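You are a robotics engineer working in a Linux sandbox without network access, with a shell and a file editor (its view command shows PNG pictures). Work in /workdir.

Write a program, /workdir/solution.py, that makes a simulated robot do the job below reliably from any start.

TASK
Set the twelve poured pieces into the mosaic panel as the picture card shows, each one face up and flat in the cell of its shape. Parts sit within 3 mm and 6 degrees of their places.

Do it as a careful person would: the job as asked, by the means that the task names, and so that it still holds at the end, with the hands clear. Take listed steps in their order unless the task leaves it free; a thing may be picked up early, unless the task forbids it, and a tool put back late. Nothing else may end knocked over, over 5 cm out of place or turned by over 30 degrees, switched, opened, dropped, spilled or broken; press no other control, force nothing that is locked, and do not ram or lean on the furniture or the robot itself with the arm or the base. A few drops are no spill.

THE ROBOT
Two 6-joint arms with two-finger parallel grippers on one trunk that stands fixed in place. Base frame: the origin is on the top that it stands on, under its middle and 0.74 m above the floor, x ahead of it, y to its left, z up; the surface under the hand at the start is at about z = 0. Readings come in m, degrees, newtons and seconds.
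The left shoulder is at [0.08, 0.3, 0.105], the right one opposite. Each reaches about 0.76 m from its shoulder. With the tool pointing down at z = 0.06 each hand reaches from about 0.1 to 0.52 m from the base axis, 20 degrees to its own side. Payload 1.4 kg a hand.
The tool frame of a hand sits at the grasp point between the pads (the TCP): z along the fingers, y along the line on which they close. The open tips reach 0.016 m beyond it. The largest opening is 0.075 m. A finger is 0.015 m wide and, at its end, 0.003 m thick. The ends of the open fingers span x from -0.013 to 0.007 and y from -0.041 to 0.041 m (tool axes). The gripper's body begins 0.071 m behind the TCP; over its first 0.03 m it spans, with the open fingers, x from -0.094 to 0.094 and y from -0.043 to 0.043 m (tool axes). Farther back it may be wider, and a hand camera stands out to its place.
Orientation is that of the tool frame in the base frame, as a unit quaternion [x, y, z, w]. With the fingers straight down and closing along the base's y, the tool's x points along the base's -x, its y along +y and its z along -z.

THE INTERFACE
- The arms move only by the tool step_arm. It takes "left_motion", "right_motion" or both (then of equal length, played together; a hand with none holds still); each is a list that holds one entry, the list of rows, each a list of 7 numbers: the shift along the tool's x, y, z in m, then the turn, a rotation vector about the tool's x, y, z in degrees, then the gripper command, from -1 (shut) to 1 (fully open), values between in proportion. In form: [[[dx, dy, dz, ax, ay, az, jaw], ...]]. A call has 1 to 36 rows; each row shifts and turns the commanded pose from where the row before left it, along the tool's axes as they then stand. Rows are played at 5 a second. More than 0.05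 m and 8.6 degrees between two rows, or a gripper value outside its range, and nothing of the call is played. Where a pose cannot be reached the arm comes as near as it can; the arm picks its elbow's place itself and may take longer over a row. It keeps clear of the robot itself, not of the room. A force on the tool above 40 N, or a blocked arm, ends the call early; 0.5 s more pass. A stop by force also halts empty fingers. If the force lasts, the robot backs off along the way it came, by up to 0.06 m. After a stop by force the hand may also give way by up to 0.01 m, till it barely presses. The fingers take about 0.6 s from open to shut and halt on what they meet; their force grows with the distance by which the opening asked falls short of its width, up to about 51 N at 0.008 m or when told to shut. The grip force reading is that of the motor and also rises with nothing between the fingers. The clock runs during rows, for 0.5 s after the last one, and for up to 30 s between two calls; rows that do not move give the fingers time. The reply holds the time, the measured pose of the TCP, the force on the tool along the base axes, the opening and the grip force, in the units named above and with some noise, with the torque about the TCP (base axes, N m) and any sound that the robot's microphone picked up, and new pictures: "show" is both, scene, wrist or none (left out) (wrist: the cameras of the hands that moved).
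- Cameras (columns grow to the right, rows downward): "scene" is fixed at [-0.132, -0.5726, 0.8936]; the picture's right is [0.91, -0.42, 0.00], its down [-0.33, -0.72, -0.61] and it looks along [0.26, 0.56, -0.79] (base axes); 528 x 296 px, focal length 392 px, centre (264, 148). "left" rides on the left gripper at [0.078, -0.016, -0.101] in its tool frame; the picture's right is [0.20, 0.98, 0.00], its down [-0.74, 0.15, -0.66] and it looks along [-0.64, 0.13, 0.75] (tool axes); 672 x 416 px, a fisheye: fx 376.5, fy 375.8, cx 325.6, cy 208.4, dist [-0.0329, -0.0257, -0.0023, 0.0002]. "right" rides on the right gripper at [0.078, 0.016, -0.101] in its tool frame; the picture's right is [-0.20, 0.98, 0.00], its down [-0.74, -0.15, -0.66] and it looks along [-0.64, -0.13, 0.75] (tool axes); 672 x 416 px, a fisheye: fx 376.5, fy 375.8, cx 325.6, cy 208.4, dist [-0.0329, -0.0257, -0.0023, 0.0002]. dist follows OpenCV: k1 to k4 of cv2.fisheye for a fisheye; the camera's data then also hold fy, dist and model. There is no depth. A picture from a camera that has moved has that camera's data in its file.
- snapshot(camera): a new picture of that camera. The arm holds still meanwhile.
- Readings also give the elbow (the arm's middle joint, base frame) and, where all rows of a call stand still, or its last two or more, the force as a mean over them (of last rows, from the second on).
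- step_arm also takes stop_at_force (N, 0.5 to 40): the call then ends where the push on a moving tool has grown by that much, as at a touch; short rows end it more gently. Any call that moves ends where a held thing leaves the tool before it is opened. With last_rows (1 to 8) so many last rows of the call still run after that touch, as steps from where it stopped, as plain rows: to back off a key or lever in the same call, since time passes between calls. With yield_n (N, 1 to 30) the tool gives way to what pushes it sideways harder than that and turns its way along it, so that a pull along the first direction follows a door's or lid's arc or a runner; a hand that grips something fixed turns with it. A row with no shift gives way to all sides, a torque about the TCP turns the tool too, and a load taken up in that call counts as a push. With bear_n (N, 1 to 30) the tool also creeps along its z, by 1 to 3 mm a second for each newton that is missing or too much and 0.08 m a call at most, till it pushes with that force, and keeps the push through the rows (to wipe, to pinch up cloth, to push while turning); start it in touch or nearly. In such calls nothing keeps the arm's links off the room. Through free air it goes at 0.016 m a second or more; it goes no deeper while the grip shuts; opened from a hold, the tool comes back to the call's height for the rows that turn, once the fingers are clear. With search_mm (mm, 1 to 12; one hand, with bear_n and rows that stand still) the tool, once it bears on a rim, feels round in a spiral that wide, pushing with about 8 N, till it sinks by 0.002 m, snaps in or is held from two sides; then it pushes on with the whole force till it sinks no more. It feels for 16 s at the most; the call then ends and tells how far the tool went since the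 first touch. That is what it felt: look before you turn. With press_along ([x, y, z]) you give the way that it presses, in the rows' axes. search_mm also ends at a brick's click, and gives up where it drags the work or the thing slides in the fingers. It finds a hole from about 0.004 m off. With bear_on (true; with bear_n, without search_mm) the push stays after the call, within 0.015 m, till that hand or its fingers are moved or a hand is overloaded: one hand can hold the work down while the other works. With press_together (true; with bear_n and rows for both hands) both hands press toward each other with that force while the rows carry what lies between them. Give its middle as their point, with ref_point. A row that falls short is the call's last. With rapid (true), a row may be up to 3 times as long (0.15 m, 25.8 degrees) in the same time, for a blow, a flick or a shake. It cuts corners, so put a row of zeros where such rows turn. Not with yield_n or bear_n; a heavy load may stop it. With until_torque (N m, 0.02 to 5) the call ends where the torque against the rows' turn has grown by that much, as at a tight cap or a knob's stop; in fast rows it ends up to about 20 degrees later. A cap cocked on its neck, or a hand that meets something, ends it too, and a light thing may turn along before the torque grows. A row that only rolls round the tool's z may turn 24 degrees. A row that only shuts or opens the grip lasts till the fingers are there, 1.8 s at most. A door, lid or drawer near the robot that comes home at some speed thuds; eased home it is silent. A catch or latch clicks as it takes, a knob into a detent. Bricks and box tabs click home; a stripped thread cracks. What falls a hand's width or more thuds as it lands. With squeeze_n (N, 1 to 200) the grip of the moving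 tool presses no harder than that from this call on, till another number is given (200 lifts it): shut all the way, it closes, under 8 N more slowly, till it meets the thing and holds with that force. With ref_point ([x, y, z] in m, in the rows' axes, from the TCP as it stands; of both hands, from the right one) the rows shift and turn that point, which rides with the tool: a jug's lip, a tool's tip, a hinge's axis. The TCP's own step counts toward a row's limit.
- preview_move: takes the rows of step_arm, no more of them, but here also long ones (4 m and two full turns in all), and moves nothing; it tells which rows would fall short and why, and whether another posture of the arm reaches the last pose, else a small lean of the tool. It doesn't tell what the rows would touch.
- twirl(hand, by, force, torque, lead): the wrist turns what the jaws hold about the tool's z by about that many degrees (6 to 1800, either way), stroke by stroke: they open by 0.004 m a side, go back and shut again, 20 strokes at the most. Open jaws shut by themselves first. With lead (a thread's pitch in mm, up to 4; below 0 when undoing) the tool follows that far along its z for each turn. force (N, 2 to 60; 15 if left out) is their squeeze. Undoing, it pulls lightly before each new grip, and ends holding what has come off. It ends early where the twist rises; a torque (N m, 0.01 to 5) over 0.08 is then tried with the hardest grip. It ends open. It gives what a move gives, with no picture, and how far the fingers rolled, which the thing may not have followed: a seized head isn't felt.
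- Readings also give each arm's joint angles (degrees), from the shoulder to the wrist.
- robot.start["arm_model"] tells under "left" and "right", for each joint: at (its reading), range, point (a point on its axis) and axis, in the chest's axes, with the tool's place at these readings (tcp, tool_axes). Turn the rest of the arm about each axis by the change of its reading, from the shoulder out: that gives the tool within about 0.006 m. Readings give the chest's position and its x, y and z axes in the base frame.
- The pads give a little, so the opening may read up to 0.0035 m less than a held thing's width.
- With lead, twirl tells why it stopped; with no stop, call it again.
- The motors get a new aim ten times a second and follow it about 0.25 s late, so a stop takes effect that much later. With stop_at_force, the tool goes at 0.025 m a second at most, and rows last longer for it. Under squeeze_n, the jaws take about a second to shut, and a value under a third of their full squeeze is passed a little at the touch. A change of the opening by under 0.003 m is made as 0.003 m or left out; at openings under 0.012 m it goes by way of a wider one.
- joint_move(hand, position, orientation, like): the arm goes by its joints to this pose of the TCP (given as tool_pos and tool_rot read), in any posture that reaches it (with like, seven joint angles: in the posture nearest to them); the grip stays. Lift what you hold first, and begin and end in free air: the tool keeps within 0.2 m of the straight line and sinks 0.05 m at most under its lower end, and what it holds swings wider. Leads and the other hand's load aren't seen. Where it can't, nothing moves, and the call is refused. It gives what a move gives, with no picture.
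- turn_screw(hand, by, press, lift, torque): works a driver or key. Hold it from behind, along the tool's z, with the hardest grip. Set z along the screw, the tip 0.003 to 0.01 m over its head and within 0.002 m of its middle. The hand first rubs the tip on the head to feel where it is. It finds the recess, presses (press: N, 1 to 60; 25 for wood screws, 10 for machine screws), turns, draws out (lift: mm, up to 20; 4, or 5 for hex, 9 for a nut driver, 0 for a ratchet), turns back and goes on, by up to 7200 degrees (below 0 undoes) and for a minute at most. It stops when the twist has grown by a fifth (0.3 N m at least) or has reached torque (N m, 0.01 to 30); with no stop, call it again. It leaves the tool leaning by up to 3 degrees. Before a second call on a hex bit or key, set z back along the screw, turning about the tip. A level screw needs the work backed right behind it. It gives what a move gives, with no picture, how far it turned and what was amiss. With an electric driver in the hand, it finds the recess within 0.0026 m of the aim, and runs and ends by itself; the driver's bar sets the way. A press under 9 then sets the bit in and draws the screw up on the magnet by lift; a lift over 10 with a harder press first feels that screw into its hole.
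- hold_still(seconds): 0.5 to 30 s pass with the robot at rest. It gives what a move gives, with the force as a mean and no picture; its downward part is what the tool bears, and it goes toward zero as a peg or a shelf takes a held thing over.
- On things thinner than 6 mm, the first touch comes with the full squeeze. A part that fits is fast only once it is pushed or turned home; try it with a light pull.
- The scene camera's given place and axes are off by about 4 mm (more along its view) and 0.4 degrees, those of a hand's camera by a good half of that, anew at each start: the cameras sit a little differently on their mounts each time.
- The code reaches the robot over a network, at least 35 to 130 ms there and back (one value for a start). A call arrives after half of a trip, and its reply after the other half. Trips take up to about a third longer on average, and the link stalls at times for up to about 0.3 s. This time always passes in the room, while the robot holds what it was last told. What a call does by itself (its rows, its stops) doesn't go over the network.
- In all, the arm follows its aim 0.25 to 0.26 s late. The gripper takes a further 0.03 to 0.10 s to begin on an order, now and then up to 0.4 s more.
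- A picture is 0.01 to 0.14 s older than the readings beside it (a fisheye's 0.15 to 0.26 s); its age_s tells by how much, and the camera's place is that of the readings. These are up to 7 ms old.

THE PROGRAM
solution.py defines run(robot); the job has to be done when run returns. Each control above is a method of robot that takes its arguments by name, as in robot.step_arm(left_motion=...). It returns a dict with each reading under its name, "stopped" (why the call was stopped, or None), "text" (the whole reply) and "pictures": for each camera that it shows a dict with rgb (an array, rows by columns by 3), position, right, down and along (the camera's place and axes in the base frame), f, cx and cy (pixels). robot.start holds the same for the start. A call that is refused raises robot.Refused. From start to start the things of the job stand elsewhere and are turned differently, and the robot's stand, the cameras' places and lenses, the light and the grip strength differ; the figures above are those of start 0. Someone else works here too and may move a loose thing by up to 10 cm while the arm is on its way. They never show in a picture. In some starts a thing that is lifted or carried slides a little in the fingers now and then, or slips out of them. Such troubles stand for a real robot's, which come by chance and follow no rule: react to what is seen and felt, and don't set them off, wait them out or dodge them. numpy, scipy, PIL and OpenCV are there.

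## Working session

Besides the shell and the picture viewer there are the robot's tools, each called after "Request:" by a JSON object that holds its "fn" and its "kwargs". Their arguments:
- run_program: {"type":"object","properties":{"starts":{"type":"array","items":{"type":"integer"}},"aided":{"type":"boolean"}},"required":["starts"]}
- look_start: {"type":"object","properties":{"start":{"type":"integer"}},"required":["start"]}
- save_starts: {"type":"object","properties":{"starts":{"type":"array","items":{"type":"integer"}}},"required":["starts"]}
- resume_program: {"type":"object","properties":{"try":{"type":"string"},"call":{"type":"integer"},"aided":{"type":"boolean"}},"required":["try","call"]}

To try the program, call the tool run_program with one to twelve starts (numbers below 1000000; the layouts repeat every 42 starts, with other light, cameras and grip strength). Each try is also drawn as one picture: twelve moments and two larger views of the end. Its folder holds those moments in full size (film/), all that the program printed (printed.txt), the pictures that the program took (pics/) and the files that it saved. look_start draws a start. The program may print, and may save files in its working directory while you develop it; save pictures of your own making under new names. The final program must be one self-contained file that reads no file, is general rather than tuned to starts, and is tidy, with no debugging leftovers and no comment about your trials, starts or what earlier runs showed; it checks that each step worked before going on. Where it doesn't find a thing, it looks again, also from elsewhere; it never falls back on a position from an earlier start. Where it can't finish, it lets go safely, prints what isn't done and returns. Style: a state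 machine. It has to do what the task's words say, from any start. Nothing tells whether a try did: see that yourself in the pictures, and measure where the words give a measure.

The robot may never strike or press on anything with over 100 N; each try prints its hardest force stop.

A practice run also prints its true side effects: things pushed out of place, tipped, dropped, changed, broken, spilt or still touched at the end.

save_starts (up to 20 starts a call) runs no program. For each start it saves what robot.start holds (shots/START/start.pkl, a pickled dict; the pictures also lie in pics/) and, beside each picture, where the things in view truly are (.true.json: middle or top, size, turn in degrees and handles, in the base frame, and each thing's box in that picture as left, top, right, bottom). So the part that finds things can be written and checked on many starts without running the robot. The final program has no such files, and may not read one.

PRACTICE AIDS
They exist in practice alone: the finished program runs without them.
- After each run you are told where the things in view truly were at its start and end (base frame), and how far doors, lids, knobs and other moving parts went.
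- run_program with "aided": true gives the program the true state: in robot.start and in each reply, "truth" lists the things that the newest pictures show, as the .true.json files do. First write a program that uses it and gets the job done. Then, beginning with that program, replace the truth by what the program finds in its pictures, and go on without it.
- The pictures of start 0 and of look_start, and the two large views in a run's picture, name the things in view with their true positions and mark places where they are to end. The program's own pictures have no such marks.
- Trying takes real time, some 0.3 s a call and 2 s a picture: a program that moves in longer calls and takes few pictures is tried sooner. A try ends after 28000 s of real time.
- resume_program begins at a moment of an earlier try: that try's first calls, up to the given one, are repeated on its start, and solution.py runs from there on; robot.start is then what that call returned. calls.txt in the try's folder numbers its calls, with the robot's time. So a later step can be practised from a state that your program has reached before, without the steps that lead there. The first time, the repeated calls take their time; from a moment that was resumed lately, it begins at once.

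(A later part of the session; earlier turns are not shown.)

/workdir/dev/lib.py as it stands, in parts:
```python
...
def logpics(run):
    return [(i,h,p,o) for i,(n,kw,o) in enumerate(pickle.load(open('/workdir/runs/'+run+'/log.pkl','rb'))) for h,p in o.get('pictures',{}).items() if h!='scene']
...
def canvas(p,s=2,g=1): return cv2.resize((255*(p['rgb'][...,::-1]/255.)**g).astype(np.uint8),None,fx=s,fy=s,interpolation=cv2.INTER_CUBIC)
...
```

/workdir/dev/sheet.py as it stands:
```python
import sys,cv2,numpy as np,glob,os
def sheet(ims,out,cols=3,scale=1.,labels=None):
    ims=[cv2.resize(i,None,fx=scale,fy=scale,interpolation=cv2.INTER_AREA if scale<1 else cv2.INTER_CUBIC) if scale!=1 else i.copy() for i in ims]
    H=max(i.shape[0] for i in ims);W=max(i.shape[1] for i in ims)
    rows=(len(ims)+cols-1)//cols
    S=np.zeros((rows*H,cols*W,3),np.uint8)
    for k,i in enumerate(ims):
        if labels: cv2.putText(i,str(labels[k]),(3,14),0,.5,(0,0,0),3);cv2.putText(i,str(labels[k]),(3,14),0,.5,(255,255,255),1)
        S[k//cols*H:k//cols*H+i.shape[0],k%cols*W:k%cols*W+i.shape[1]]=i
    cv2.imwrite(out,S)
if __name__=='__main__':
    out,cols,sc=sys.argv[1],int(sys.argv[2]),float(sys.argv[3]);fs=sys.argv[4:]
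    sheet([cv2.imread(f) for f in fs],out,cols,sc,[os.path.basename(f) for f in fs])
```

```bash
cd /workdir; cat src/c_vision.py src/d_arm.py; cat dev/lib.py; cat dev/pan.py
```

```text
# ---------------------------------------------------------------- pictures

OPPONENTS = np.array([[0.71, -0.71, 0], [0.41, 0.41, -0.82], [0.35, 0.35, 0.35]], np.float32)
VIVID, DARK, GOLD = range(3)


def sample(image, uv):
    """An image's values at any array of pixel positions."""
    flat = uv.reshape(-1, 2).astype(np.float32)
    grid = np.pad(flat, ((0, 512 - len(flat) % 512), (0, 0))).reshape(-1, 512, 2)
    values = cv2.remap(image, grid, None, cv2.INTER_LINEAR, borderMode=cv2.BORDER_REPLICATE)
    return values.reshape(-1, *image.shape[2:])[:len(flat)].reshape(uv.shape[:-1] + image.shape[2:])


def ramp(value, low, high):
    return np.clip((value - low) / (high - low), 0, 1)


class View:
    """One picture of a hand camera, with its lens and the cues drawn from its colours."""

    def __init__(self, picture):
        self.focal = np.array([picture["f"], picture["fy"]])
        self.centre = np.array([picture["cx"], picture["cy"]])
        self.lens = [*picture["dist"][::-1], 1]
        rgb = cv2.GaussianBlur(np.asarray(picture["rgb"], np.float32), (0, 0), 0.6)
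        self.size = np.array(rgb.shape[1::-1])
        self.colour = rgb @ OPPONENTS.T
        red, green, blue = cv2.split(np.log(rgb + 10))
        warm, yellow = red - green, (red + green) / 2 - blue
        self.cues = cv2.merge([
            ramp(np.hypot(warm - 0.12, yellow - yellow.clip(-0.1, 0.42)), 0.13, 0.42),
            -1.5 * np.maximum(np.maximum(red, green), blue),
            ramp(yellow - np.abs(warm - 0.2).clip(0.2) + 0.2, 0.25, 0.8)])
        self.hue = unit(self.colour[..., :2])

    def pixels(self, points):
        """Where points in the camera's frame appear."""
        radius = np.hypot(points[..., 0], points[..., 1]) + 1e-12
        angle = np.arctan2(radius, points[..., 2])
        bent = np.where(angle < 1.2, angle * np.polyval(self.lens, angle ** 2), 10)
        return points[..., :2] * (bent / radius)[..., None] * self.focal + self.centre

    def shows(self, uv, border=4):
        return ((uv > border) & (uv < self.size - 1 - border)).all(-1) & (
            length((uv - self.centre) / self.focal) < 0.92)

    def edges_near(self, uv, normals, cue, reach):
        """Offsets and strengths of the three best edges along each normal, the cue falling."""
        side = int(np.clip(reach, 4, 8))
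        steps = np.arange(-2 * reach - side, 2 * reach + side + 1) / 2
        across = np.c_[normals[:, 1], -normals[:, 0]][:, None]
        line = uv[:, None] + normals[:, None] * steps[:, None]
        lines = np.stack([line - 1.2 * across, line, line + 1.2 * across])
        colour = sample(self.colour, lines).mean(0)
        sums = sample(self.cues, lines).mean(0)[np.arange(len(uv)), :, cue].cumsum(1)
        at = np.arange(side, len(steps) - side)
        fall = (sums[:, at - 1] - sums[:, at - side] - sums[:, at + side] + sums[:, at + 1]) / (side - 1)
        before, here, after = (length(colour[:, at + k + 2] - colour[:, at + k - 2]) for k in (-1, 0, 1))
        strength = (here > before) * (here >= after) * ramp(here, 3, 15) * (1 + here / 200)
        strength *= (0.35 if reach <= 2 else 0.03) + ramp(fall, 0.03, 0.4)
        offsets = steps[at] + 0.25 * (after - before) / np.maximum(2 * here - before - after, 1e-6)
        best = np.argsort(-strength, axis=1)[:, :3]
        return np.take_along_axis(offsets, best, 1).clip(-reach, reach), np.take_along_axis(strength, best, 1)


class Fit:
    """A body's pose in the camera's frame, got by drawing its outline onto the picture's edges.

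    outline(pose) gives the visible edge points with directions, and the cue of each. The
    guess is trusted as far as doubt says: six standard deviations along the body's axes.
    """

    def __init__(self, view, guess, outline, doubt, reaches):
        self.pose, self.support, self.count = guess, 0.0, 0
        self.information = np.zeros((6, 6))
        prior = np.diag(1 / np.asarray(doubt) ** 2)
        for reach in reaches:
            edges, cue = outline(self.pose)
            uv = view.pixels(moved(self.pose, edges[:, 0]))
            seen = view.shows(uv)
            points, along, uv, cue = edges[seen, 0], edges[seen, 1], uv[seen], cue[seen]
            self.count = len(points)
            if self.count < 12:
                self.support = 0.0
                return
            slopes = np.stack([view.pixels(moved(self.pose, points + d)) - uv for d in np.eye(3) * 1e-5], 1) / 1e-5
            tangents = unit((slopes * along[..., None]).sum(1))
            normals = np.c_[-tangents[:, 1], tangents[:, 0]]
            rates = (slopes * normals[:, None]).sum(2)
            jacobian = np.c_[rates, np.cross(points, rates)]
            offsets, strengths = view.edges_near(uv, normals, cue, reach)
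            pull = prior @ step_between(guess, self.pose)
            step = np.zeros(6)
            for width in np.geomspace(reach / 2, max(0.5, reach / 6), 7):
                weights = strengths * np.exp(-0.5 * ((offsets - (jacobian @ step)[:, None]) / width) ** 2)
                weights /= weights.sum(1, keepdims=True) + 0.15
                noise = (2.5 * width) ** 2
                self.information = jacobian.T @ (jacobian * weights.sum(1)[:, None]) / noise
                step = np.linalg.solve(self.information + prior, jacobian.T @ (weights * offsets).sum(1) / noise - pull)
            self.pose = nudged(self.pose, step)
            self.agrees = (strengths * (np.abs(offsets - (jacobian @ step)[:, None]) < 1.2)).max(1) > 0.3
            self.support = self.agrees.mean()
            self.points = points
            self.targets = (points, normals, (uv * normals).sum(1) + (weights * offsets).sum(1) / (weights.sum(1) + 1e-9), weights.sum(1), along)


# ---------------------------------------------------------------- the arms

SIDES = {"left": 1, "right": -1}
DOWN = np.diag([-1.0, 1.0, -1.0])
LOWEST = np.array([-148, -88, 2, -88, 2, -118]) * DEG
HIGHEST = np.array([173, 118, 175, 88, 178, 118]) * DEG
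UPPER_ARM, FOREARM, WRIST = 0.264, np.array([0.245, 0, 0.06]), 0.074
WRIST_TO_TOOL = np.array([0.044, 0, 0.1663])
SHOULDER_OFFSET = 0.02
CRANK = np.arctan2(FOREARM[2], FOREARM[0])


def arm_base(side):
    return np.array([0.06, 0.3 * side, 0.105])


def skeleton(side, q):
    """Shoulder, elbow and both wrist joints, and the tool's pose, at six joint angles."""
    r = about_z(-side * q[0])
    shoulder = arm_base(side) + r[:, 0] * SHOULDER_OFFSET
    r = r @ about_y(q[1])
    elbow = shoulder + r[:, 2] * UPPER_ARM
    r = r @ about_y(q[2] - np.pi / 2)
    bend = elbow + r @ FOREARM
    r = r @ about_y(q[3] - np.pi / 2)
    wrist = bend - r[:, 2] * WRIST
    r = r @ about_x(side * (q[4] - np.pi / 2)) @ about_z(side * q[5]) @ DOWN
    return np.array([shoulder, elbow, bend, wrist]), pose(r, wrist + r @ WRIST_TO_TOOL)


def tool_at(side, q):
    return skeleton(side, q)[1]


def joints_for(side, tool):
    """The joint angles for a tool pose; beyond its reach the arm is taken as stretched."""
    wrist = tool[:3, 3] - tool[:3, :3] @ WRIST_TO_TOOL - arm_base(side)
    bearing = np.arctan2(wrist[1], wrist[0])
    r = about_z(-bearing) @ tool[:3, :3] @ DOWN
    pitch, roll = np.arctan2(r[0, 2], r[2, 2]), -np.arcsin(min(1, max(-1, r[1, 2])))
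    out = np.hypot(wrist[0], wrist[1]) - SHOULDER_OFFSET + WRIST * np.sin(pitch)
    up = wrist[2] + WRIST * np.cos(pitch)
    fore = length(FOREARM)
    elbow = np.arccos(min(1, max(-1, (out ** 2 + up ** 2 - UPPER_ARM ** 2 - fore ** 2) / (2 * UPPER_ARM * fore))))
    lift = np.arctan2(out, up) - np.arctan2(fore * np.sin(elbow), UPPER_ARM + fore * np.cos(elbow))
    return np.array([-side * bearing, lift, elbow + CRANK, pitch + np.pi - lift - elbow - CRANK,
                     np.pi / 2 + side * roll, side * np.arctan2(r[1, 0], r[1, 1])])


def slack(q):
    """How far the joints are from their ends, and the elbow from being nearly straight."""
    return min((q - LOWEST).min(), (HIGHEST - q).min(), (q[2] - CRANK - 15 * DEG) / 2)

import glob,pickle,json,sys,time
exec(compile(''.join(open(f).read() for f in sorted(glob.glob('/workdir/src/[a-z]_*.py'))),'src','exec'))
from sheet import sheet
np.set_printoptions(precision=2,suppress=True,linewidth=170)
def rd(o,h): return pose(Rotation.from_quat(o[h+'_tool_rot']).as_matrix(),o[h+'_tool_pos'])
def campose(p):
    u,_,v=np.linalg.svd(np.array([p['right'],p['down'],p['along']]).T);return pose(u@v,p['position'])
def logpics(run):
    return [(i,h,p,o) for i,(n,kw,o) in enumerate(pickle.load(open('/workdir/runs/'+run+'/log.pkl','rb'))) for h,p in o.get('pictures',{}).items() if h!='scene']
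def shotpics(n=44):
    out=[]
    for s in range(n):
        o=pickle.load(open(f'/workdir/shots/{s}/start.pkl','rb'))
        for h in ('left','right'):
            o2=dict(o);o2['truth']=json.load(open(f'/workdir/shots/{s}/pics/000_{h}.true.json'))['things'];out.append((s,h,o['pictures'][h],o2))
    return out
SZ=[(46, 48), (56, 56), (60, 40), (53, 56), (51, 58), (52, 55), (59, 52), (49, 56), (38, 45), (54, 48), (57, 55), (57, 41)]
def truth_poses(tr):
    out={}
    for t in tr:
        if 'piece' in t['name']:
            k=int(np.argmin(np.abs(np.array(SZ)-1000*np.array(t['size'][:2])).sum(1)));c=SHAPES[k].outline.corners
            out[k]=lying(*t['centre'][:2],t['yaw']*DEG,t['foot_top_z'][0])@shift(*-(c.min(0)+c.max(0))/2)
        elif 'panel' in t['name']: out['panel']=lying(*t['centre'][:2],t['yaw']*DEG)
        elif 'card' in t['name']: out['card']=lying(*t['centre'][:2],t['yaw']*DEG)
    return out
def canvas(p,s=2,g=1): return cv2.resize((255*(p['rgb'][...,::-1]/255.)**g).astype(np.uint8),None,fx=s,fy=s,interpolation=cv2.INTER_CUBIC)
def dots(im,uv,col=(0,0,255),s=2,r=1):
    for q in uv:
        if abs(q).max()<3000: cv2.circle(im,tuple(((q+.5)*s-.5).round().astype(int).tolist()),r,col,-1)
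def drawfit(im,v,f,s=2,r=1):
    if f.count>=12:
        uv=v.pixels(moved(f.pose,f.points));dots(im,uv[f.agrees],(0,255,0),s,r);dots(im,uv[~f.agrees],(0,0,255),s,r)
from lib import *
from scipy.optimize import least_squares
V,sec,Ts=pickle.load(open('panel2.pkl','rb'))
P=[p for p in logpics('004_start0') if p[1]=='left'][1:12]
MT=pickle.load(open('mounts.pkl','rb'))
def outline(hand,mount):
    def f(T):
        eye=inverse(T)[:3,3];a=contour(RIB_EDGES,eye);b=contour(BOARD_SOLID.edges,eye);b=b[~RIB_FIELD_SOLID.hides(eye,b[:,0])]
        e=np.concatenate([a,b]);cue=np.r_[np.full(len(a),GOLD),np.full(len(b),DARK)]
        X=moved(inverse(mount)@T,e[:,0]);ok=~np.any([s.hides(inverse(mount)[:3,3],X,1.5*MM) for s in hand],0)
        return e[ok],cue[ok]
    return f
out=[];ims=[]
for (i,h,p,o),T in zip(P,Ts):
    v=View(p);hs=hand_solids(o[h+'_opening']);t=time.time()
    f=Fit(v,T@shift(z=.001),outline(hs,MT['s0left']),[.003]*3+[.02]*3,(5,3,2));print(i,f.count,f.support,step_between(T,f.pose)/([MM]*3+[DEG]*3),time.time()-t)
    out.append(f);im=canvas(p,2,.8);drawfit(im,v,f);ims.append(im)
    uv=np.stack(np.meshgrid(np.arange(0,672,6),np.arange(0,416,6)),-1).reshape(-1,2).astype(float)
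    m=(uv-v.centre)/v.focal;td=length(m);th=td.copy()
    for _ in range(10): th=np.minimum(td/np.polyval(v.lens,th**2),1.3)
    X=moved(inverse(MT['s0left']),np.c_[m*(np.sin(th)/td)[:,None],np.cos(th)]*.4)
    dots(im,uv[np.any([s.hides(inverse(MT['s0left'])[:3,3],X,1.5*MM) for s in hs],0)],(255,100,0))
for r in ('008_start21','008_start6'):
    for i,h,p,o in logpics(r):
        W=truth_poses(o['truth']).get('panel')
        if W is None or 'tag' not in o: continue
        v=View(p);hs=hand_solids(o[h+'_opening']);G=MT[r+h]@inverse(rd(o,h))@W
        f=max([Fit(v,G@shift(x,y),outline(hs,MT[r+h]),[.01,.01,.005]+[.03]*3,(12,8,5,3,2)) for x in (-.014,-.007,0,.007,.014) for y in (-.014,-.007,0,.007,.014)],key=lambda f:f.support*f.count)
        print(r,i,h,o['tag'],f.count,'%.2f'%f.support)
        if f.support>.7 and f.count>250: out.append(f);im=canvas(p,2,.8);drawfit(im,v,f);ims.append(im)
sheet([ims[5],ims[11]],'/tmp/a.png',1)
levels=[(0,FLOOR),(0,RIB_TOP-.6*MM),(0,RIB_TOP),(1,1.5*MM),(1,FLOOR-1.5*MM),(1,FLOOR),(1,0)]
RA=np.array([r[0] for r in RIBS]);RB=np.array([r[1] for r in RIBS]);names=list(JUNCTIONS);JP=np.array([JUNCTIONS[n] for n in names])*MM
ia=length(RA[:,None]-JP).argmin(1);ib=length(RB[:,None]-JP).argmin(1)
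prep=[]
for f in out:
    Pt,n,m,w,A=f.targets;board=RIB_FIELD.outside(Pt)>3*MM
    t=(((Pt[:,None,:2]-RA)*(RB-RA)).sum(-1)/((RB-RA)**2).sum(1)).clip(0,1);foot=RA+(RB-RA)*t[...,None];k=length(foot-Pt[:,None,:2]).argmin(1);t=t[np.arange(len(k)),k]
    out_=np.c_[A[:,1],-A[:,0]];out_*=np.sign((out_*(Pt[:,:2]-np.where(board[:,None],0,foot[np.arange(len(k)),k]))).sum(1))[:,None]
    lv=np.array([[b==bb and abs(z-zz)<1e-5 for bb,zz in levels].index(True) for b,z in zip(board,Pt[:,2])])
    prep.append((Pt,n,m,w,board,k,t,out_,lv))
print(np.bincount(np.concatenate([p[-1] for p in prep])))
freeJ=np.array([[abs(abs(x)-.1)>1e-6,abs(abs(y)-.075)>1e-6] for x,y in JP])
def F(x):
    d=x[:14].reshape(7,2)*MM;dj=x[14:66].reshape(-1,2)*MM*freeJ;R=[]
    for f,(Pt,n,m,w,board,k,t,o,lv),y in zip(out,prep,x[66:].reshape(-1,6)):
        Q=Pt+np.c_[o*d[lv,:1]+(dj[ia[k]]*(1-t[:,None])+dj[ib[k]]*t[:,None])*~board[:,None],d[lv,1]]
        R.append((((v.pixels(moved(nudged(f.pose,y*([MM]*3+[DEG]*3)),Q))*n).sum(1)-m)*np.sqrt(w))[w>.4])
    return np.concatenate(R+[x[:66]*.5,[x[1]*100]])
r=least_squares(F,np.zeros(66+6*len(out)),loss='soft_l1',f_scale=.4,max_nfev=10)
print(np.median(abs(F(0*r.x))),np.median(abs(r.fun)));print(r.x[:14].reshape(7,2));print(dict(zip(names,(JP*1000+r.x[14:66].reshape(-1,2)*freeJ).round(2).tolist())))
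```

```bash
cd /workdir; cat solution.py; cat dev/fing.py; cat dev/pc.py; cat dev/layouts.py; cat dev/hue.py
```

```text
import numpy as np
from scipy.spatial.transform import Rotation

def rot(v): return Rotation.from_rotvec(v).as_matrix()
def rotvec(R): return Rotation.from_matrix(R).as_rotvec()
def rz(a):
    c, s = np.cos(a), np.sin(a); return np.array([[c, -s, 0], [s, c, 0], [0, 0, 1.]])
def ry(a):
    c, s = np.cos(a), np.sin(a); return np.array([[c, 0, s], [0, 1., 0], [-s, 0, c]])
def rx(a):
    c, s = np.cos(a), np.sin(a); return np.array([[1., 0, 0], [0, c, -s], [0, s, c]])
def pose(R=np.eye(3), p=(0, 0, 0)):
    T = np.eye(4); T[:3, :3] = R; T[:3, 3] = p; return T
def inv(T): return pose(T[:3, :3].T, -T[:3, :3].T @ T[:3, 3])
DOWN = np.diag([-1., 1., -1.])
def tool_pose(p, yaw, lean=0.):
    """yaw 0: camera on the -x side. lean>0: fingers point forward (away from the camera side)."""
    return pose(rz(yaw) @ ry(-lean) @ DOWN, p)
LO = np.radians([-148, -88, 2, -88, 2, -118]); HI = np.radians([173, 118, 175, 88, 178, 118])
L1 = 0.264; L2 = np.hypot(.245, .06); A2 = np.arctan2(.06, .245); L3 = .074; TIP = np.array([.044, 0, .1663])
def side(h): return 1. if h == 'left' else -1.
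def fk(h, q):
    s = side(h)
    R = rz(-s * q[0]); p = np.array([.06, .3 * s, .105]) + R @ [.02, 0, 0]
    R = R @ ry(q[1]); p = p + R @ [0, 0, L1]
    R = R @ ry(q[2] - np.pi / 2); p = p + R @ [.245, 0, .06]
    R = R @ ry(q[3] - np.pi / 2); p = p + R @ [0, 0, -L3]
    R = R @ rx(s * (q[4] - np.pi / 2)) @ rz(s * q[5]) @ DOWN
    return pose(R, p + R @ TIP)
def ik(h, T):
    s = side(h); R = T[:3, :3]
    w = T[:3, 3] - R @ TIP - [.06, .3 * s, .105]
    az = np.arctan2(w[1], w[0]); M = rz(-az) @ R @ DOWN
    z = M[:, 2]
    pitch = np.arctan2(z[0], z[2]); roll = -np.arcsin(np.clip(z[1], -1, 1))
    N = (ry(pitch) @ rx(roll)).T @ M
    spin = np.arctan2(N[1, 0], N[0, 0])
    u = np.hypot(w[0], w[1]) - .02 + L3 * np.sin(pitch); v = w[2] + L3 * np.cos(pitch)
    d = np.hypot(u, v); c = (d * d - L1 * L1 - L2 * L2) / (2 * L1 * L2)
    if abs(c) > 1: return None
    bend = np.arccos(c)
    q2 = np.arctan2(u, v) - np.arctan2(L2 * np.sin(bend), L1 + L2 * c)
    q3 = bend + A2
    return np.array([-s * az, q2, q3, pitch + np.pi - q2 - q3, np.pi / 2 + s * roll, s * spin])
def margin(q): return -1 if q is None else min((q - LO).min(), (HI - q).min())
import pickle, time
class Rec:
    def __init__(s, robot):
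        s.r = robot; s.log = [('start', {}, robot.start)]; s.start = robot.start; s.Refused = robot.Refused
    def __getattr__(s, name):
        f = getattr(s.r, name)
        def g(**kw):
            t = time.time(); o = f(**kw); o['_dt'] = time.time() - t; s.log.append((name, kw, o)); return o
        return g
    def save(s): pickle.dump(s.log, open('log.pkl', 'wb'))
def read(o, h): return pose(Rotation.from_quat(o[h + '_tool_rot']).as_matrix(), o[h + '_tool_pos'])
def rows_to(A, B, jaw, step=.03, turn=7., still=1):
    rv = rotvec(A[:3, :3].T @ B[:3, :3]); d = B[:3, 3] - A[:3, 3]
    n = int(max(1, np.ceil(np.linalg.norm(d) / step), np.ceil(np.degrees(np.linalg.norm(rv)) / turn)))
    rows = []
    for i in range(n):
        R = A[:3, :3] @ rot(rv * i / n)
        rows.append([*map(float, R.T @ d / n), *map(float, np.degrees(rv / n)), jaw])
    return rows + [[0, 0, 0, 0, 0, 0, jaw]] * still
def rel(A, B, jaw):
    D = inv(A) @ B
    return [*map(float, D[:3, 3]), *map(float, np.degrees(rotvec(D[:3, :3]))), float(jaw)]
def joint_rows(h, A, B, jaw):
    qa, qb = ik(h, A), ik(h, B)
    for n in range(1, 34):
        Ts = [A] + [fk(h, qa + (qb - qa) * k / n) for k in range(1, n)] + [B]
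        rows = [rel(a, b, jaw) for a, b in zip(Ts, Ts[1:])]
        if all(np.linalg.norm(r[:3]) < .07 and np.linalg.norm(r[3:6]) < 17 for r in rows): break
    return rows
def run(robot):
    r = Rec(robot); np.set_printoptions(precision=2, suppress=True, linewidth=150)
    truth = r.start['truth']
    cmd = {}
    def jm(h, T):
        cmd[h] = T
        return r.joint_move(hand=h, position=T[:3, 3].tolist(), orientation=Rotation.from_matrix(T[:3, :3]).as_quat().tolist(), like=np.insert(np.degrees(ik(h, T)), 2, 0).tolist())
    def go(goals, jaw, tag, show='wrist'):
        rows = {h: sum([joint_rows(h, a, b, jaw) for a, b in zip([cmd[h]] + T, T)], []) for h, T in goals.items()}
        n = max(len(v) for v in rows.values()) + 2
        o = r.step_arm(**{h + '_motion': [v + [[0] * 6 + [jaw]] * (n - len(v))] for h, v in rows.items()}, rapid=True, show=show); o['tag'] = tag
        for h, T in goals.items():
            cmd[h] = T[-1]; print(tag, h, o['time_s'], o['stopped'], 1000 * (read(o, h)[:3, 3] - T[-1][:3, 3]))
        return o
    try:
        Q = lambda h, *q: fk(h, np.radians(q))
        for h in ('left', 'right'): jm(h, Q(h, 0, -10, 105, 85, 90, 0))
        inner = lambda h, a: Q(h, a, -5, 100, 85, 50, 90)
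        outer = lambda h, a: Q(h, a, -5, 100, 85, 130, -90)
        for h in ('left', 'right'):
            for f in (inner, outer): print(h, f(h, 0)[:3, 3], f(h, 0)[:3, :3] @ [-.64, .13 * side(h), .75], (f(h, 0) @ [.078, -.016 * side(h), -.101, 1]))
        go({'left': [inner('left', 0)], 'right': [outer('right', 0)]}, -1, 'survey')
        go({'left': [inner('left', 35)], 'right': [outer('right', -35)]}, -1, 'survey')
        go({'left': [outer('left', 0)], 'right': [inner('right', 0)]}, -1, 'survey')
        go({'left': [outer('left', -35)], 'right': [inner('right', 35)]}, -1, 'survey')
        for jaw in (1, .5, 0, -.5, -1):
            go({h: [tool_pose([.2, .45 * side(h), .05], .9 * side(h), -.3)] if h == 'left' else [tool_pose([.2, -.24, .07], .5, -.3)] for h in cmd}, jaw, 'jaw')
        home = {h: Q(h, -20, -10, 105, 85, 90, 0) for h in cmd}
        for h in cmd:
            go({k: [home[k]] for k in cmd}, 1, 'home', 'none')
            for t in truth:
                c = np.array(t['centre']); d = c[:2] - [.06, .3 * side(h)]
                if 'piece' not in t['name'] or c[1] * side(h) < 0 or c[0] > .46 or np.hypot(*d) < .16 or np.hypot(*c[:2]) < .15: continue
                for turn, z in ((-.9, .05), (.9, .045)):
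                    T = tool_pose([c[0], c[1], z], np.arctan2(d[1], d[0]) + turn, 0)
                    if margin(ik(h, T)) < .05: continue
                    up = lambda T: pose(p=[0, 0, .1 - T[2, 3]]) @ T
                    far = np.linalg.norm(cmd[h][:2, 3] - c[:2]) > .02
                    if far and (ik(h, up(T)) is None or ik(h, up(cmd[h])) is None): continue
                    go({h: [up(cmd[h]), up(T), T] if far else [T]}, 1, 'piece')
            go({h: [pose(p=[0, 0, .04]) @ cmd[h], home[h]]}, 1, 'home', 'none')
    finally:
        r.save()
from lib import *
from scipy.optimize import least_squares
V0=np.array([[-.047,0,-.02],[-.011,0,.016],[.004,0,.016],[.004,.0025,.016],[.005,.0075,-.012],[.007,.018,-.04]])
data=[]
for r in ('008_start21','008_start6'):
    for i,h,p,o in logpics(r):
        if o.get('tag')=='jaw' and o[h+'_opening']>.01: data.append((r+h,h,p,round(o[h+'_opening']/.01875)*.01875,inverse(rd(o,h))@campose(p)))
for s,h,p,o in shotpics(): data.append((f's{s}{h}',h,p,.075,inverse(rd(o,h))@campose(p)))
keys=sorted({d[0] for d in data})
Tm={k:inverse([d[4] for d in data if d[0]==k][0]) for k in keys}
views=[View(d[2]) for d in data]
CNT=[14,6,3,14,12]
def chain(V,op):
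    out=[]
    for sg in (1,-1):
        W=(V+[0,op/2,0])*[1,sg,1]
        for a,b,n in zip(W,W[1:],CNT):
            t=(np.arange(n)+.7)/(n+.4);out+=[(a+(b-a)*x,-unit(b-a)*sg) for x in t]
    return np.array(out)
V=V0.copy();T=dict(Tm)
for reach in (12,8,4,3,2):
    M=[]
    for (k,h,p,op,_),v in zip(data,views):
        E=chain(V,op);uv=v.pixels(moved(T[k],E[:,0]));t=unit(v.pixels(moved(T[k],E[:,0]+1e-4*E[:,1]))-uv);n=np.c_[-t[:,1],t[:,0]]
        off,st=v.edges_near(uv,n,np.full(len(uv),DARK),reach);M.append((n,(uv*n).sum(1)+off[:,0],st[:,0]>.5))
    free=[(0,0),(1,0),(2,0),(3,1),(4,1),(4,2),(5,1),(3,0),(4,0),(5,0)]
    def unpack(x):
        W=V0.copy()
        for f,d in zip(free,x): W[f]+=d*MM
        W[3,0]=W[2,0];W[:,1]+=x[len(free)]*MM
        return W,{k:inverse(nudged(inverse(Tm[k]),y*[1.3*MM,1.3*MM,2*MM,.25*DEG,.25*DEG,.25*DEG])) for k,y in zip(keys,x[len(free)+1:].reshape(-1,6))}
    nf=len(free)+1
    def F(x):
        W,Ts=unpack(x);C={op:chain(W,op)[:,0] for op in {d[3] for d in data}}
        return np.concatenate([((v.pixels(moved(Ts[d[0]],C[d[3]]))*n).sum(1)-m)*ok for d,v,(n,m,ok) in zip(data,views,M)]+[x[:nf]*.3,x[nf:]*.7])
    from scipy.sparse import lil_matrix
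    ns=2*sum(CNT);S=lil_matrix((ns*len(data)+nf+6*len(keys),nf+6*len(keys)));S[:ns*len(data),:nf]=1
    for i,d in enumerate(data): j=nf+6*keys.index(d[0]);S[i*ns:i*ns+ns,j:j+6]=1
    for j in range(S.shape[1]): S[ns*len(data)+j,j]=1
    x=np.zeros(S.shape[1]) if reach==12 else x
    r=least_squares(F,x,jac_sparsity=S,loss='soft_l1',f_scale=reach/4,max_nfev=15);x=r.x;V,T=unpack(x)
    print(reach,np.median(abs(r.fun[:ns*len(data)])),np.mean([m[2].mean() for m in M]),(V*1000).round(2).tolist())
tip=np.array([0,0,.016])
D=np.array([moved(inverse(Tm[k])@T[k],tip)-tip for k in keys])*1000;print(D.mean(0),D.std(0),abs(D).max(0));print(x[nf:].reshape(-1,6).std(0))
print(np.round(np.mean(r.fun[:ns*len(data)].reshape(-1,ns),0),2))
ims=[]
for i in (0,1,6,7):
    k,h,p,op,_=data[i];im=canvas(p,2,.6);dots(im,views[i].pixels(moved(T[k],chain(V,op)[:,0])));ims.append(im[200:,100:1200])
sheet(ims,'/tmp/a.png',2,.8)
for k,d,y in zip(keys,D,x[nf:].reshape(-1,6)):
    if abs(d).max()>5: print(k,d,y,[ (round(float(np.median(abs(r.fun[i*ns:i*ns+ns]))),2),round(M[i][2].mean(),2)) for i,dd in enumerate(data) if dd[0]==k])
print(np.median(D,0))
for k,d in zip(keys[:4],D): print(k,d)
pickle.dump(T,open('mounts.pkl','wb'))
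from lib import *
from scipy.optimize import least_squares
def piece_outline(k):
    def f(T):
        e=contour(SHAPES[k].solid.edges,inverse(T)[:3,3]);return e,np.full(len(e),VIVID)
    return f
out=[];ims=[];MT=pickle.load(open('mounts.pkl','rb'))
for r in ('008_start21','008_start6'):
    for i,h,p,o in logpics(r):
        if o.get('tag')!='piece': continue
        v=View(p);C=rd(o,h)@inverse(MT[r+h])
        for k,W in truth_poses(o['truth']).items():
            if isinstance(k,str) or length(W[:2,3]-np.array(o[h+'_tool_pos'][:2]))>.02: continue
            G=inverse(C)@W;t=time.time()
            fs=[Fit(v,G@shift(dx,dy),piece_outline(k),[.006,.006,.004,.04,.04,.1],(16,10,6,3,2)) for dx in (-.005,0,.005) for dy in (-.005,0,.005)]
            f=max(fs,key=lambda f:f.support)
            E=W@inverse(f.pose)@inverse(C);tool=rd(o,h)
            print(r[4:],h,i,k,'%.2f'%f.support,sum(g.support>f.support-.05 for g in fs),'tcp err',1000*((E@tool)[:3,3]-tool[:3,3]),turn_vector(E[:3,:3])/DEG)
            out.append((r,i,h,k,f.pose,f.targets));im=canvas(p);drawfit(im,v,f);c=(v.pixels(f.pose[:3,3])*2).astype(int);ims.append(cv2.getRectSubPix(im,(380,360),(float(c[0]),float(c[1]+20))))
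pickle.dump(out,open('pc.pkl','wb'));sheet(ims[:30],'/tmp/a.png',6,.85)
# shape bundle: per-side offsets, thickness, bevel
ns=[len(s.outline.corners) for s in SHAPES];base=np.r_[0,np.cumsum(ns)]
def pts(k,P,A,x,per):
    s=SHAPES[k].outline;d=P[:,:2]@s.normals.T-s.offsets;i=d.argmax(1);vert=abs(A[:,2])>.9
    Q=P.copy();top=P[:,2]>THICKNESS-1e-5;mid=(P[:,2]>THICKNESS-BEVEL-1e-5)&~top&~vert;bot=P[:,2]<1e-5
    Q[:,:2]+=s.normals[i]*((x[0]+per[base[k]+i]-top*x[2]+bot*x[3])*MM)[:,None];Q[:,2]+=(top*x[1]+mid*(x[1]-x[2]))*MM
    return Q,~vert
for usep in (0,1):
    def F(x):
        per=x[4:4+base[-1]];R=[]
        for (r,i,h,k,T,(P,n,m,w,A)),y in zip(out,x[4+base[-1]:].reshape(-1,6)):
            Q,ok=pts(k,P,A,x,per*usep);R.append((((v.pixels(moved(nudged(T,y*([MM]*3+[DEG]*3)),Q))*n).sum(1)-m)*np.sqrt(w))[ok&(w>.3)])
        return np.concatenate(R+[per*8,x[:4]*3,x[4+base[-1]:]*.5])
    rr=least_squares(F,np.zeros(4+base[-1]+6*len(out)),loss='soft_l1',f_scale=.4,max_nfev=8)
    print(np.median(abs(rr.fun)),'grow,thick,bevel,bottom grow',rr.x[:4]);
    if usep: [print(k,rr.x[4+base[k]:4+base[k+1]]) for k in range(12)]
import json,pickle,cv2,numpy as np
SZ=[(46, 48), (56, 56), (60, 40), (53, 56), (51, 58), (52, 55), (59, 52), (49, 56), (38, 45), (54, 48), (57, 55), (57, 41)]
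def things(i):
    out={}
    for c in ['scene','left','right']:
        for x in json.load(open(f'/workdir/shots/{i}/pics/000_{c}.true.json'))['things']:
            out[(x['name'],tuple(x['centre']))]=x
    return list(out.values())
if __name__=='__main__':
    tiles=[]
    S=300
    for i in range(42):
        im=np.full((260,400,3),255,np.uint8)
        def px(p): return (int(200-p[1]*S),int(235-p[0]*S))
        s=pickle.load(open(f'/workdir/shots/{i}/start.pkl','rb'))
        for y in (.3,-.3):
            cv2.circle(im,px((.06,y)),int(.05*S),(0,0,0),1)
            cv2.circle(im,px((.06,y)),int(.5*S),(200,200,200),1)
        cv2.circle(im,px((0,0)),int(.04*S),(0,0,0),1)
        for h in ('left','right'): cv2.drawMarker(im,px(s[h+'_tool_pos']),(255,0,0),0,8)
        for x in things(i):
            a=np.radians(x['yaw']);R=np.array([[np.cos(a),-np.sin(a)],[np.sin(a),np.cos(a)]])
            q=np.array([[1,1],[1,-1],[-1,-1],[-1,1]])*np.array(x['size'][:2])/2@R.T+x['centre'][:2]
            col=(0,0,255) if 'piece' in x['name'] else (0,120,0) if 'panel' in x['name'] else (255,0,255) if 'card' in x['name'] else (100,100,100)
            cv2.polylines(im,[np.array([px(p) for p in q])],True,col,1)
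            if 'piece' in x['name']:
                k=SZ.index(tuple(int(1000*v) for v in x['size'][:2]))
                p=px(x['centre']);cv2.putText(im,str(k),(p[0]-5,p[1]+4),0,.33,(0,0,0))
        cv2.putText(im,str(i),(3,15),0,.5,(0,0,0))
        cv2.rectangle(im,(0,0),(399,259),(0,0,0))
        tiles.append(im)
    tiles+= [tiles[0]*0]*6
    cv2.imwrite('/tmp/a.png',np.vstack([np.hstack(tiles[i:i+4]) for i in range(0,24,4)]))
    cv2.imwrite('/tmp/b.png',np.vstack([np.hstack(tiles[i:i+4]) for i in range(24,44,4)]))
    names={}
    for i in range(42):
        for x in things(i): names.setdefault(x['name'],[]).append((i,x))
    for n,v in names.items(): print(n,len(v),v[0])
    for i,x in names['picture card']: print(i,x)
    P=np.array([x['centre'] for i,x in names['poured mosaic piece']]);print(P.min(0),P.max(0))
from lib import *
import kin
from scipy.optimize import least_squares
out=pickle.load(open('pc.pkl','rb'));MT=pickle.load(open('mounts.pkl','rb'))
LP={r:{(i,h):(p,o) for i,h,p,o in logpics(r)} for r in ('008_start21','008_start6')}
res=.5*MM;xs=np.arange(-100*MM+res/2,100*MM,res);ys=-np.arange(-75*MM+res/2,75*MM,res);X=np.stack(np.meshgrid(xs,ys),-1)
acc=np.zeros(X.shape[:2]+(3,));wt=np.zeros(X.shape[:2])
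for r,i,h,k,T,_ in out:
    p,o=LP[r][i,h];v=View(p);s=SHAPES[k];Q=X-s.seat[:2,3];m=s.outline.outside(Q)<-1.3*MM
    c=sample(p['rgb'].astype(np.float32),v.pixels(moved(T,at_height(Q[m],THICKNESS))));w=((c.max(1)-c.min(1))/c.max(1))**4
    acc[m]+=c*w[:,None];wt[m]+=w
tex=acc/(wt[...,None]+1e-9);pickle.dump((tex,wt>0),open('tex.pkl','wb'))
hv=unit((tex@OPPONENTS.T)[...,:2])*(wt>0)[...,None];hv=cv2.GaussianBlur(hv,(0,0),4)+1e-3*cv2.GaussianBlur(hv,(0,0),10)
g=hv[5::10,5::10];code=np.round(np.arctan2(g[...,1],g[...,0])/(15*DEG)).astype(int)%24
print('\n'.join(''.join(chr(97+c) for c in row) for row in code))
cv2.imwrite('/tmp/a.png',cv2.resize(tex[...,::-1].astype(np.uint8),None,fx=2.5,fy=2.5))
for r in LP:
  for hand in ('left','right'):
    D=[]
    for r2,i,h,k,T,_ in out:
        if (r2,h)!=(r,hand): continue
        p,o=LP[r][i,h];W=truth_poses(o['truth'])[k];D.append((kin.ik(h,rd(o,h)),W@inverse(T)@MT[r+h]))
    E=np.degrees([kin.ik(hand,T)-q for q,T in D]);print(r,hand);print(np.c_[E,np.degrees([q for q,T in D])].round(1))
```

View /workdir/start0/pics/000_scene.png

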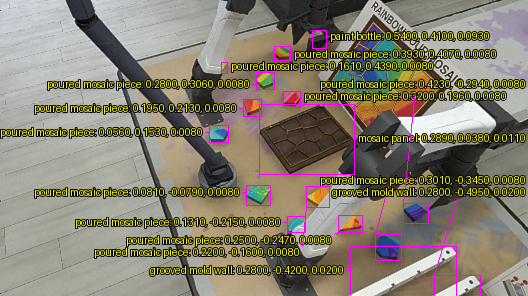

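```bash
cd /workdir/dev; cat sheet.py; cat > t.py <<'E'
from lib import *
P=[p for p in logpics('008_start21') if p[3].get('tag')=='survey']
sheet([canvas(p[2],1) for p in P],'/tmp/a.png',2,1.0)
E
python t.py; python layouts.py | head -30 | cut -c1-330; python t.py
```

```text
import sys,cv2,numpy as np,glob,os
def sheet(ims,out,cols=3,scale=1.,labels=None):
    ims=[cv2.resize(i,None,fx=scale,fy=scale,interpolation=cv2.INTER_AREA if scale<1 else cv2.INTER_CUBIC) if scale!=1 else i.copy() for i in ims]
    H=max(i.shape[0] for i in ims);W=max(i.shape[1] for i in ims)
    rows=(len(ims)+cols-1)//cols
    S=np.zeros((rows*H,cols*W,3),np.uint8)
    for k,i in enumerate(ims):
        if labels: cv2.putText(i,str(labels[k]),(3,14),0,.5,(0,0,0),3);cv2.putText(i,str(labels[k]),(3,14),0,.5,(255,255,255),1)
        S[k//cols*H:k//cols*H+i.shape[0],k%cols*W:k%cols*W+i.shape[1]]=i
    cv2.imwrite(out,S)
if __name__=='__main__':
    out,cols,sc=sys.argv[1],int(sys.argv[2]),float(sys.argv[3]);fs=sys.argv[4:]
    sheet([cv2.imread(f) for f in fs],out,cols,sc,[os.path.basename(f) for f in fs])
mosaic panel 42 (0, {'name': 'mosaic panel', 'centre': [0.289, 0.038, 0.011], 'size': [0.224, 0.174, 0.021], 'yaw': -175.0, 'tilt': 0, 'foot_top_z': [0.0, 0.021], 'box': [533, -135, 702, 94]})
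poured mosaic piece 493 (0, {'name': 'poured mosaic piece', 'centre': [0.081, -0.079, 0.008], 'size': [0.046, 0.048, 0.016], 'yaw': 34.0, 'tilt': 0, 'foot_top_z': [0.0, 0.016]})
paint bottle 39 (0, {'name': 'paint bottle', 'centre': [0.54, 0.41, 0.093], 'size': [0.054, 0.054, 0.186], 'yaw': -100.0, 'tilt': 0, 'foot_top_z': [0.0, 0.186]})
grooved mold wall 76 (0, {'name': 'grooved mold wall', 'centre': [0.28, -0.42, 0.02], 'size': [0.28, 0.022, 0.04], 'yaw': -180.0, 'tilt': 0, 'foot_top_z': [0.0, 0.04], 'box': [-63, -173, 245, 196]})
picture card 13 (4, {'name': 'picture card', 'centre': [0.584, 0.09, 0.133], 'size': [0.42, 0.193, 0.265], 'yaw': -90.0, 'tilt': 0, 'foot_top_z': [0.0, 0.265], 'box': [464, 72, 709, 546]})
round mold core 8 (11, {'name': 'round mold core', 'centre': [0.47, -0.54, 0.009], 'size': [0.04, 0.04, 0.018], 'yaw': -90.0, 'tilt': 0, 'foot_top_z': [0.0, 0.018], 'box': [70, 229, 112, 275]})
mold base plate 1 (37, {'name': 'mold base plate', 'centre': [0.34, -0.42, 0.038], 'size': [0.29, 0.124, 0.075], 'yaw': -90.0, 'tilt': 0, 'foot_top_z': [0.0, 0.075], 'box': [-52, -112, 371, 194]})
4 {'name': 'picture card', 'centre': [0.584, 0.09, 0.133], 'size': [0.42, 0.193, 0.265], 'yaw': -90.0, 'tilt': 0, 'foot_top_z': [0.0, 0.265], 'box': [464, 72, 709, 546]}
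7 {'name': 'picture card', 'centre': [0.59, 0.128, 0.133], 'size': [0.42, 0.193, 0.265], 'yaw': -88.0, 'tilt': 0, 'foot_top_z': [0.0, 0.265], 'box': [481, 107, 711, 549]}
8 {'name': 'picture card', 'centre': [0.599, -0.081, 0.133], 'size': [0.42, 0.193, 0.265], 'yaw': -92.0, 'tilt': 0, 'foot_top_z': [0.0, 0.265], 'box': [348, 123, 713, 573]}
11 {'name': 'picture card', 'centre': [0.639, 0.128, 0.133], 'size': [0.42, 0.193, 0.265], 'yaw': -89.0, 'tilt': 0, 'foot_top_z': [0.0, 0.265], 'box': [481, 121, 712, 559]}
20 {'name': 'picture card', 'centre': [0.613, 0.176, 0.133], 'size': [0.42, 0.193, 0.265], 'yaw': -91.0, 'tilt': 0, 'foot_top_z': [0.0, 0.265], 'box': [503, 113, 711, 535]}
23 {'name': 'picture card', 'centre': [0.592, 0.032, 0.133], 'size': [0.42, 0.193, 0.265], 'yaw': -92.0, 'tilt': 0, 'foot_top_z': [0.0, 0.265], 'box': [426, 80, 710, 572]}
27 {'name': 'picture card', 'centre': [0.616, 0.028, 0.133], 'size': [0.42, 0.193, 0.265], 'yaw': -92.0, 'tilt': 0, 'foot_top_z': [0.0, 0.265], 'box': [434, 129, 713, 555]}
30 {'name': 'picture card', 'centre': [0.58, 0.217, 0.133], 'size': [0.42, 0.193, 0.265], 'yaw': -91.0, 'tilt': 0, 'foot_top_z': [0.0, 0.265], 'box': [573, 85, 708, 430]}
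31 {'name': 'picture card', 'centre': [0.607, 0.146, 0.133], 'size': [0.42, 0.193, 0.265], 'yaw': -91.0, 'tilt': 0, 'foot_top_z': [0.0, 0.265], 'box': [493, 127, 712, 552]}
33 {'name': 'picture card', 'centre': [0.644, 0.096, 0.133], 'size': [0.42, 0.193, 0.265], 'yaw': -89.0, 'tilt': 0, 'foot_top_z': [0.0, 0.265], 'box': [471, 149, 713, 558]}
39 {'name': 'picture card', 'centre': [0.647, -0.145, 0.133], 'size': [0.42, 0.193, 0.265], 'yaw': -90.0, 'tilt': 0, 'foot_top_z': [0.0, 0.265], 'box': [301, 163, 714, 557]}
40 {'name': 'picture card', 'centre': [0.647, 0.14, 0.133], 'size': [0.42, 0.193, 0.265], 'yaw': -90.0, 'tilt': 0, 'foot_top_z': [0.0, 0.265], 'box': [492, 141, 713, 539]}
41 {'name': 'picture card', 'centre': [0.584, 0.133, 0.133], 'size': [0.42, 0.193, 0.265], 'yaw': -88.0, 'tilt': 0, 'foot_top_z': [0.0, 0.265], 'box': [486, 92, 710, 534]}
[ 0.022 -0.479  0.008] [0.628 0.736 0.008]
```

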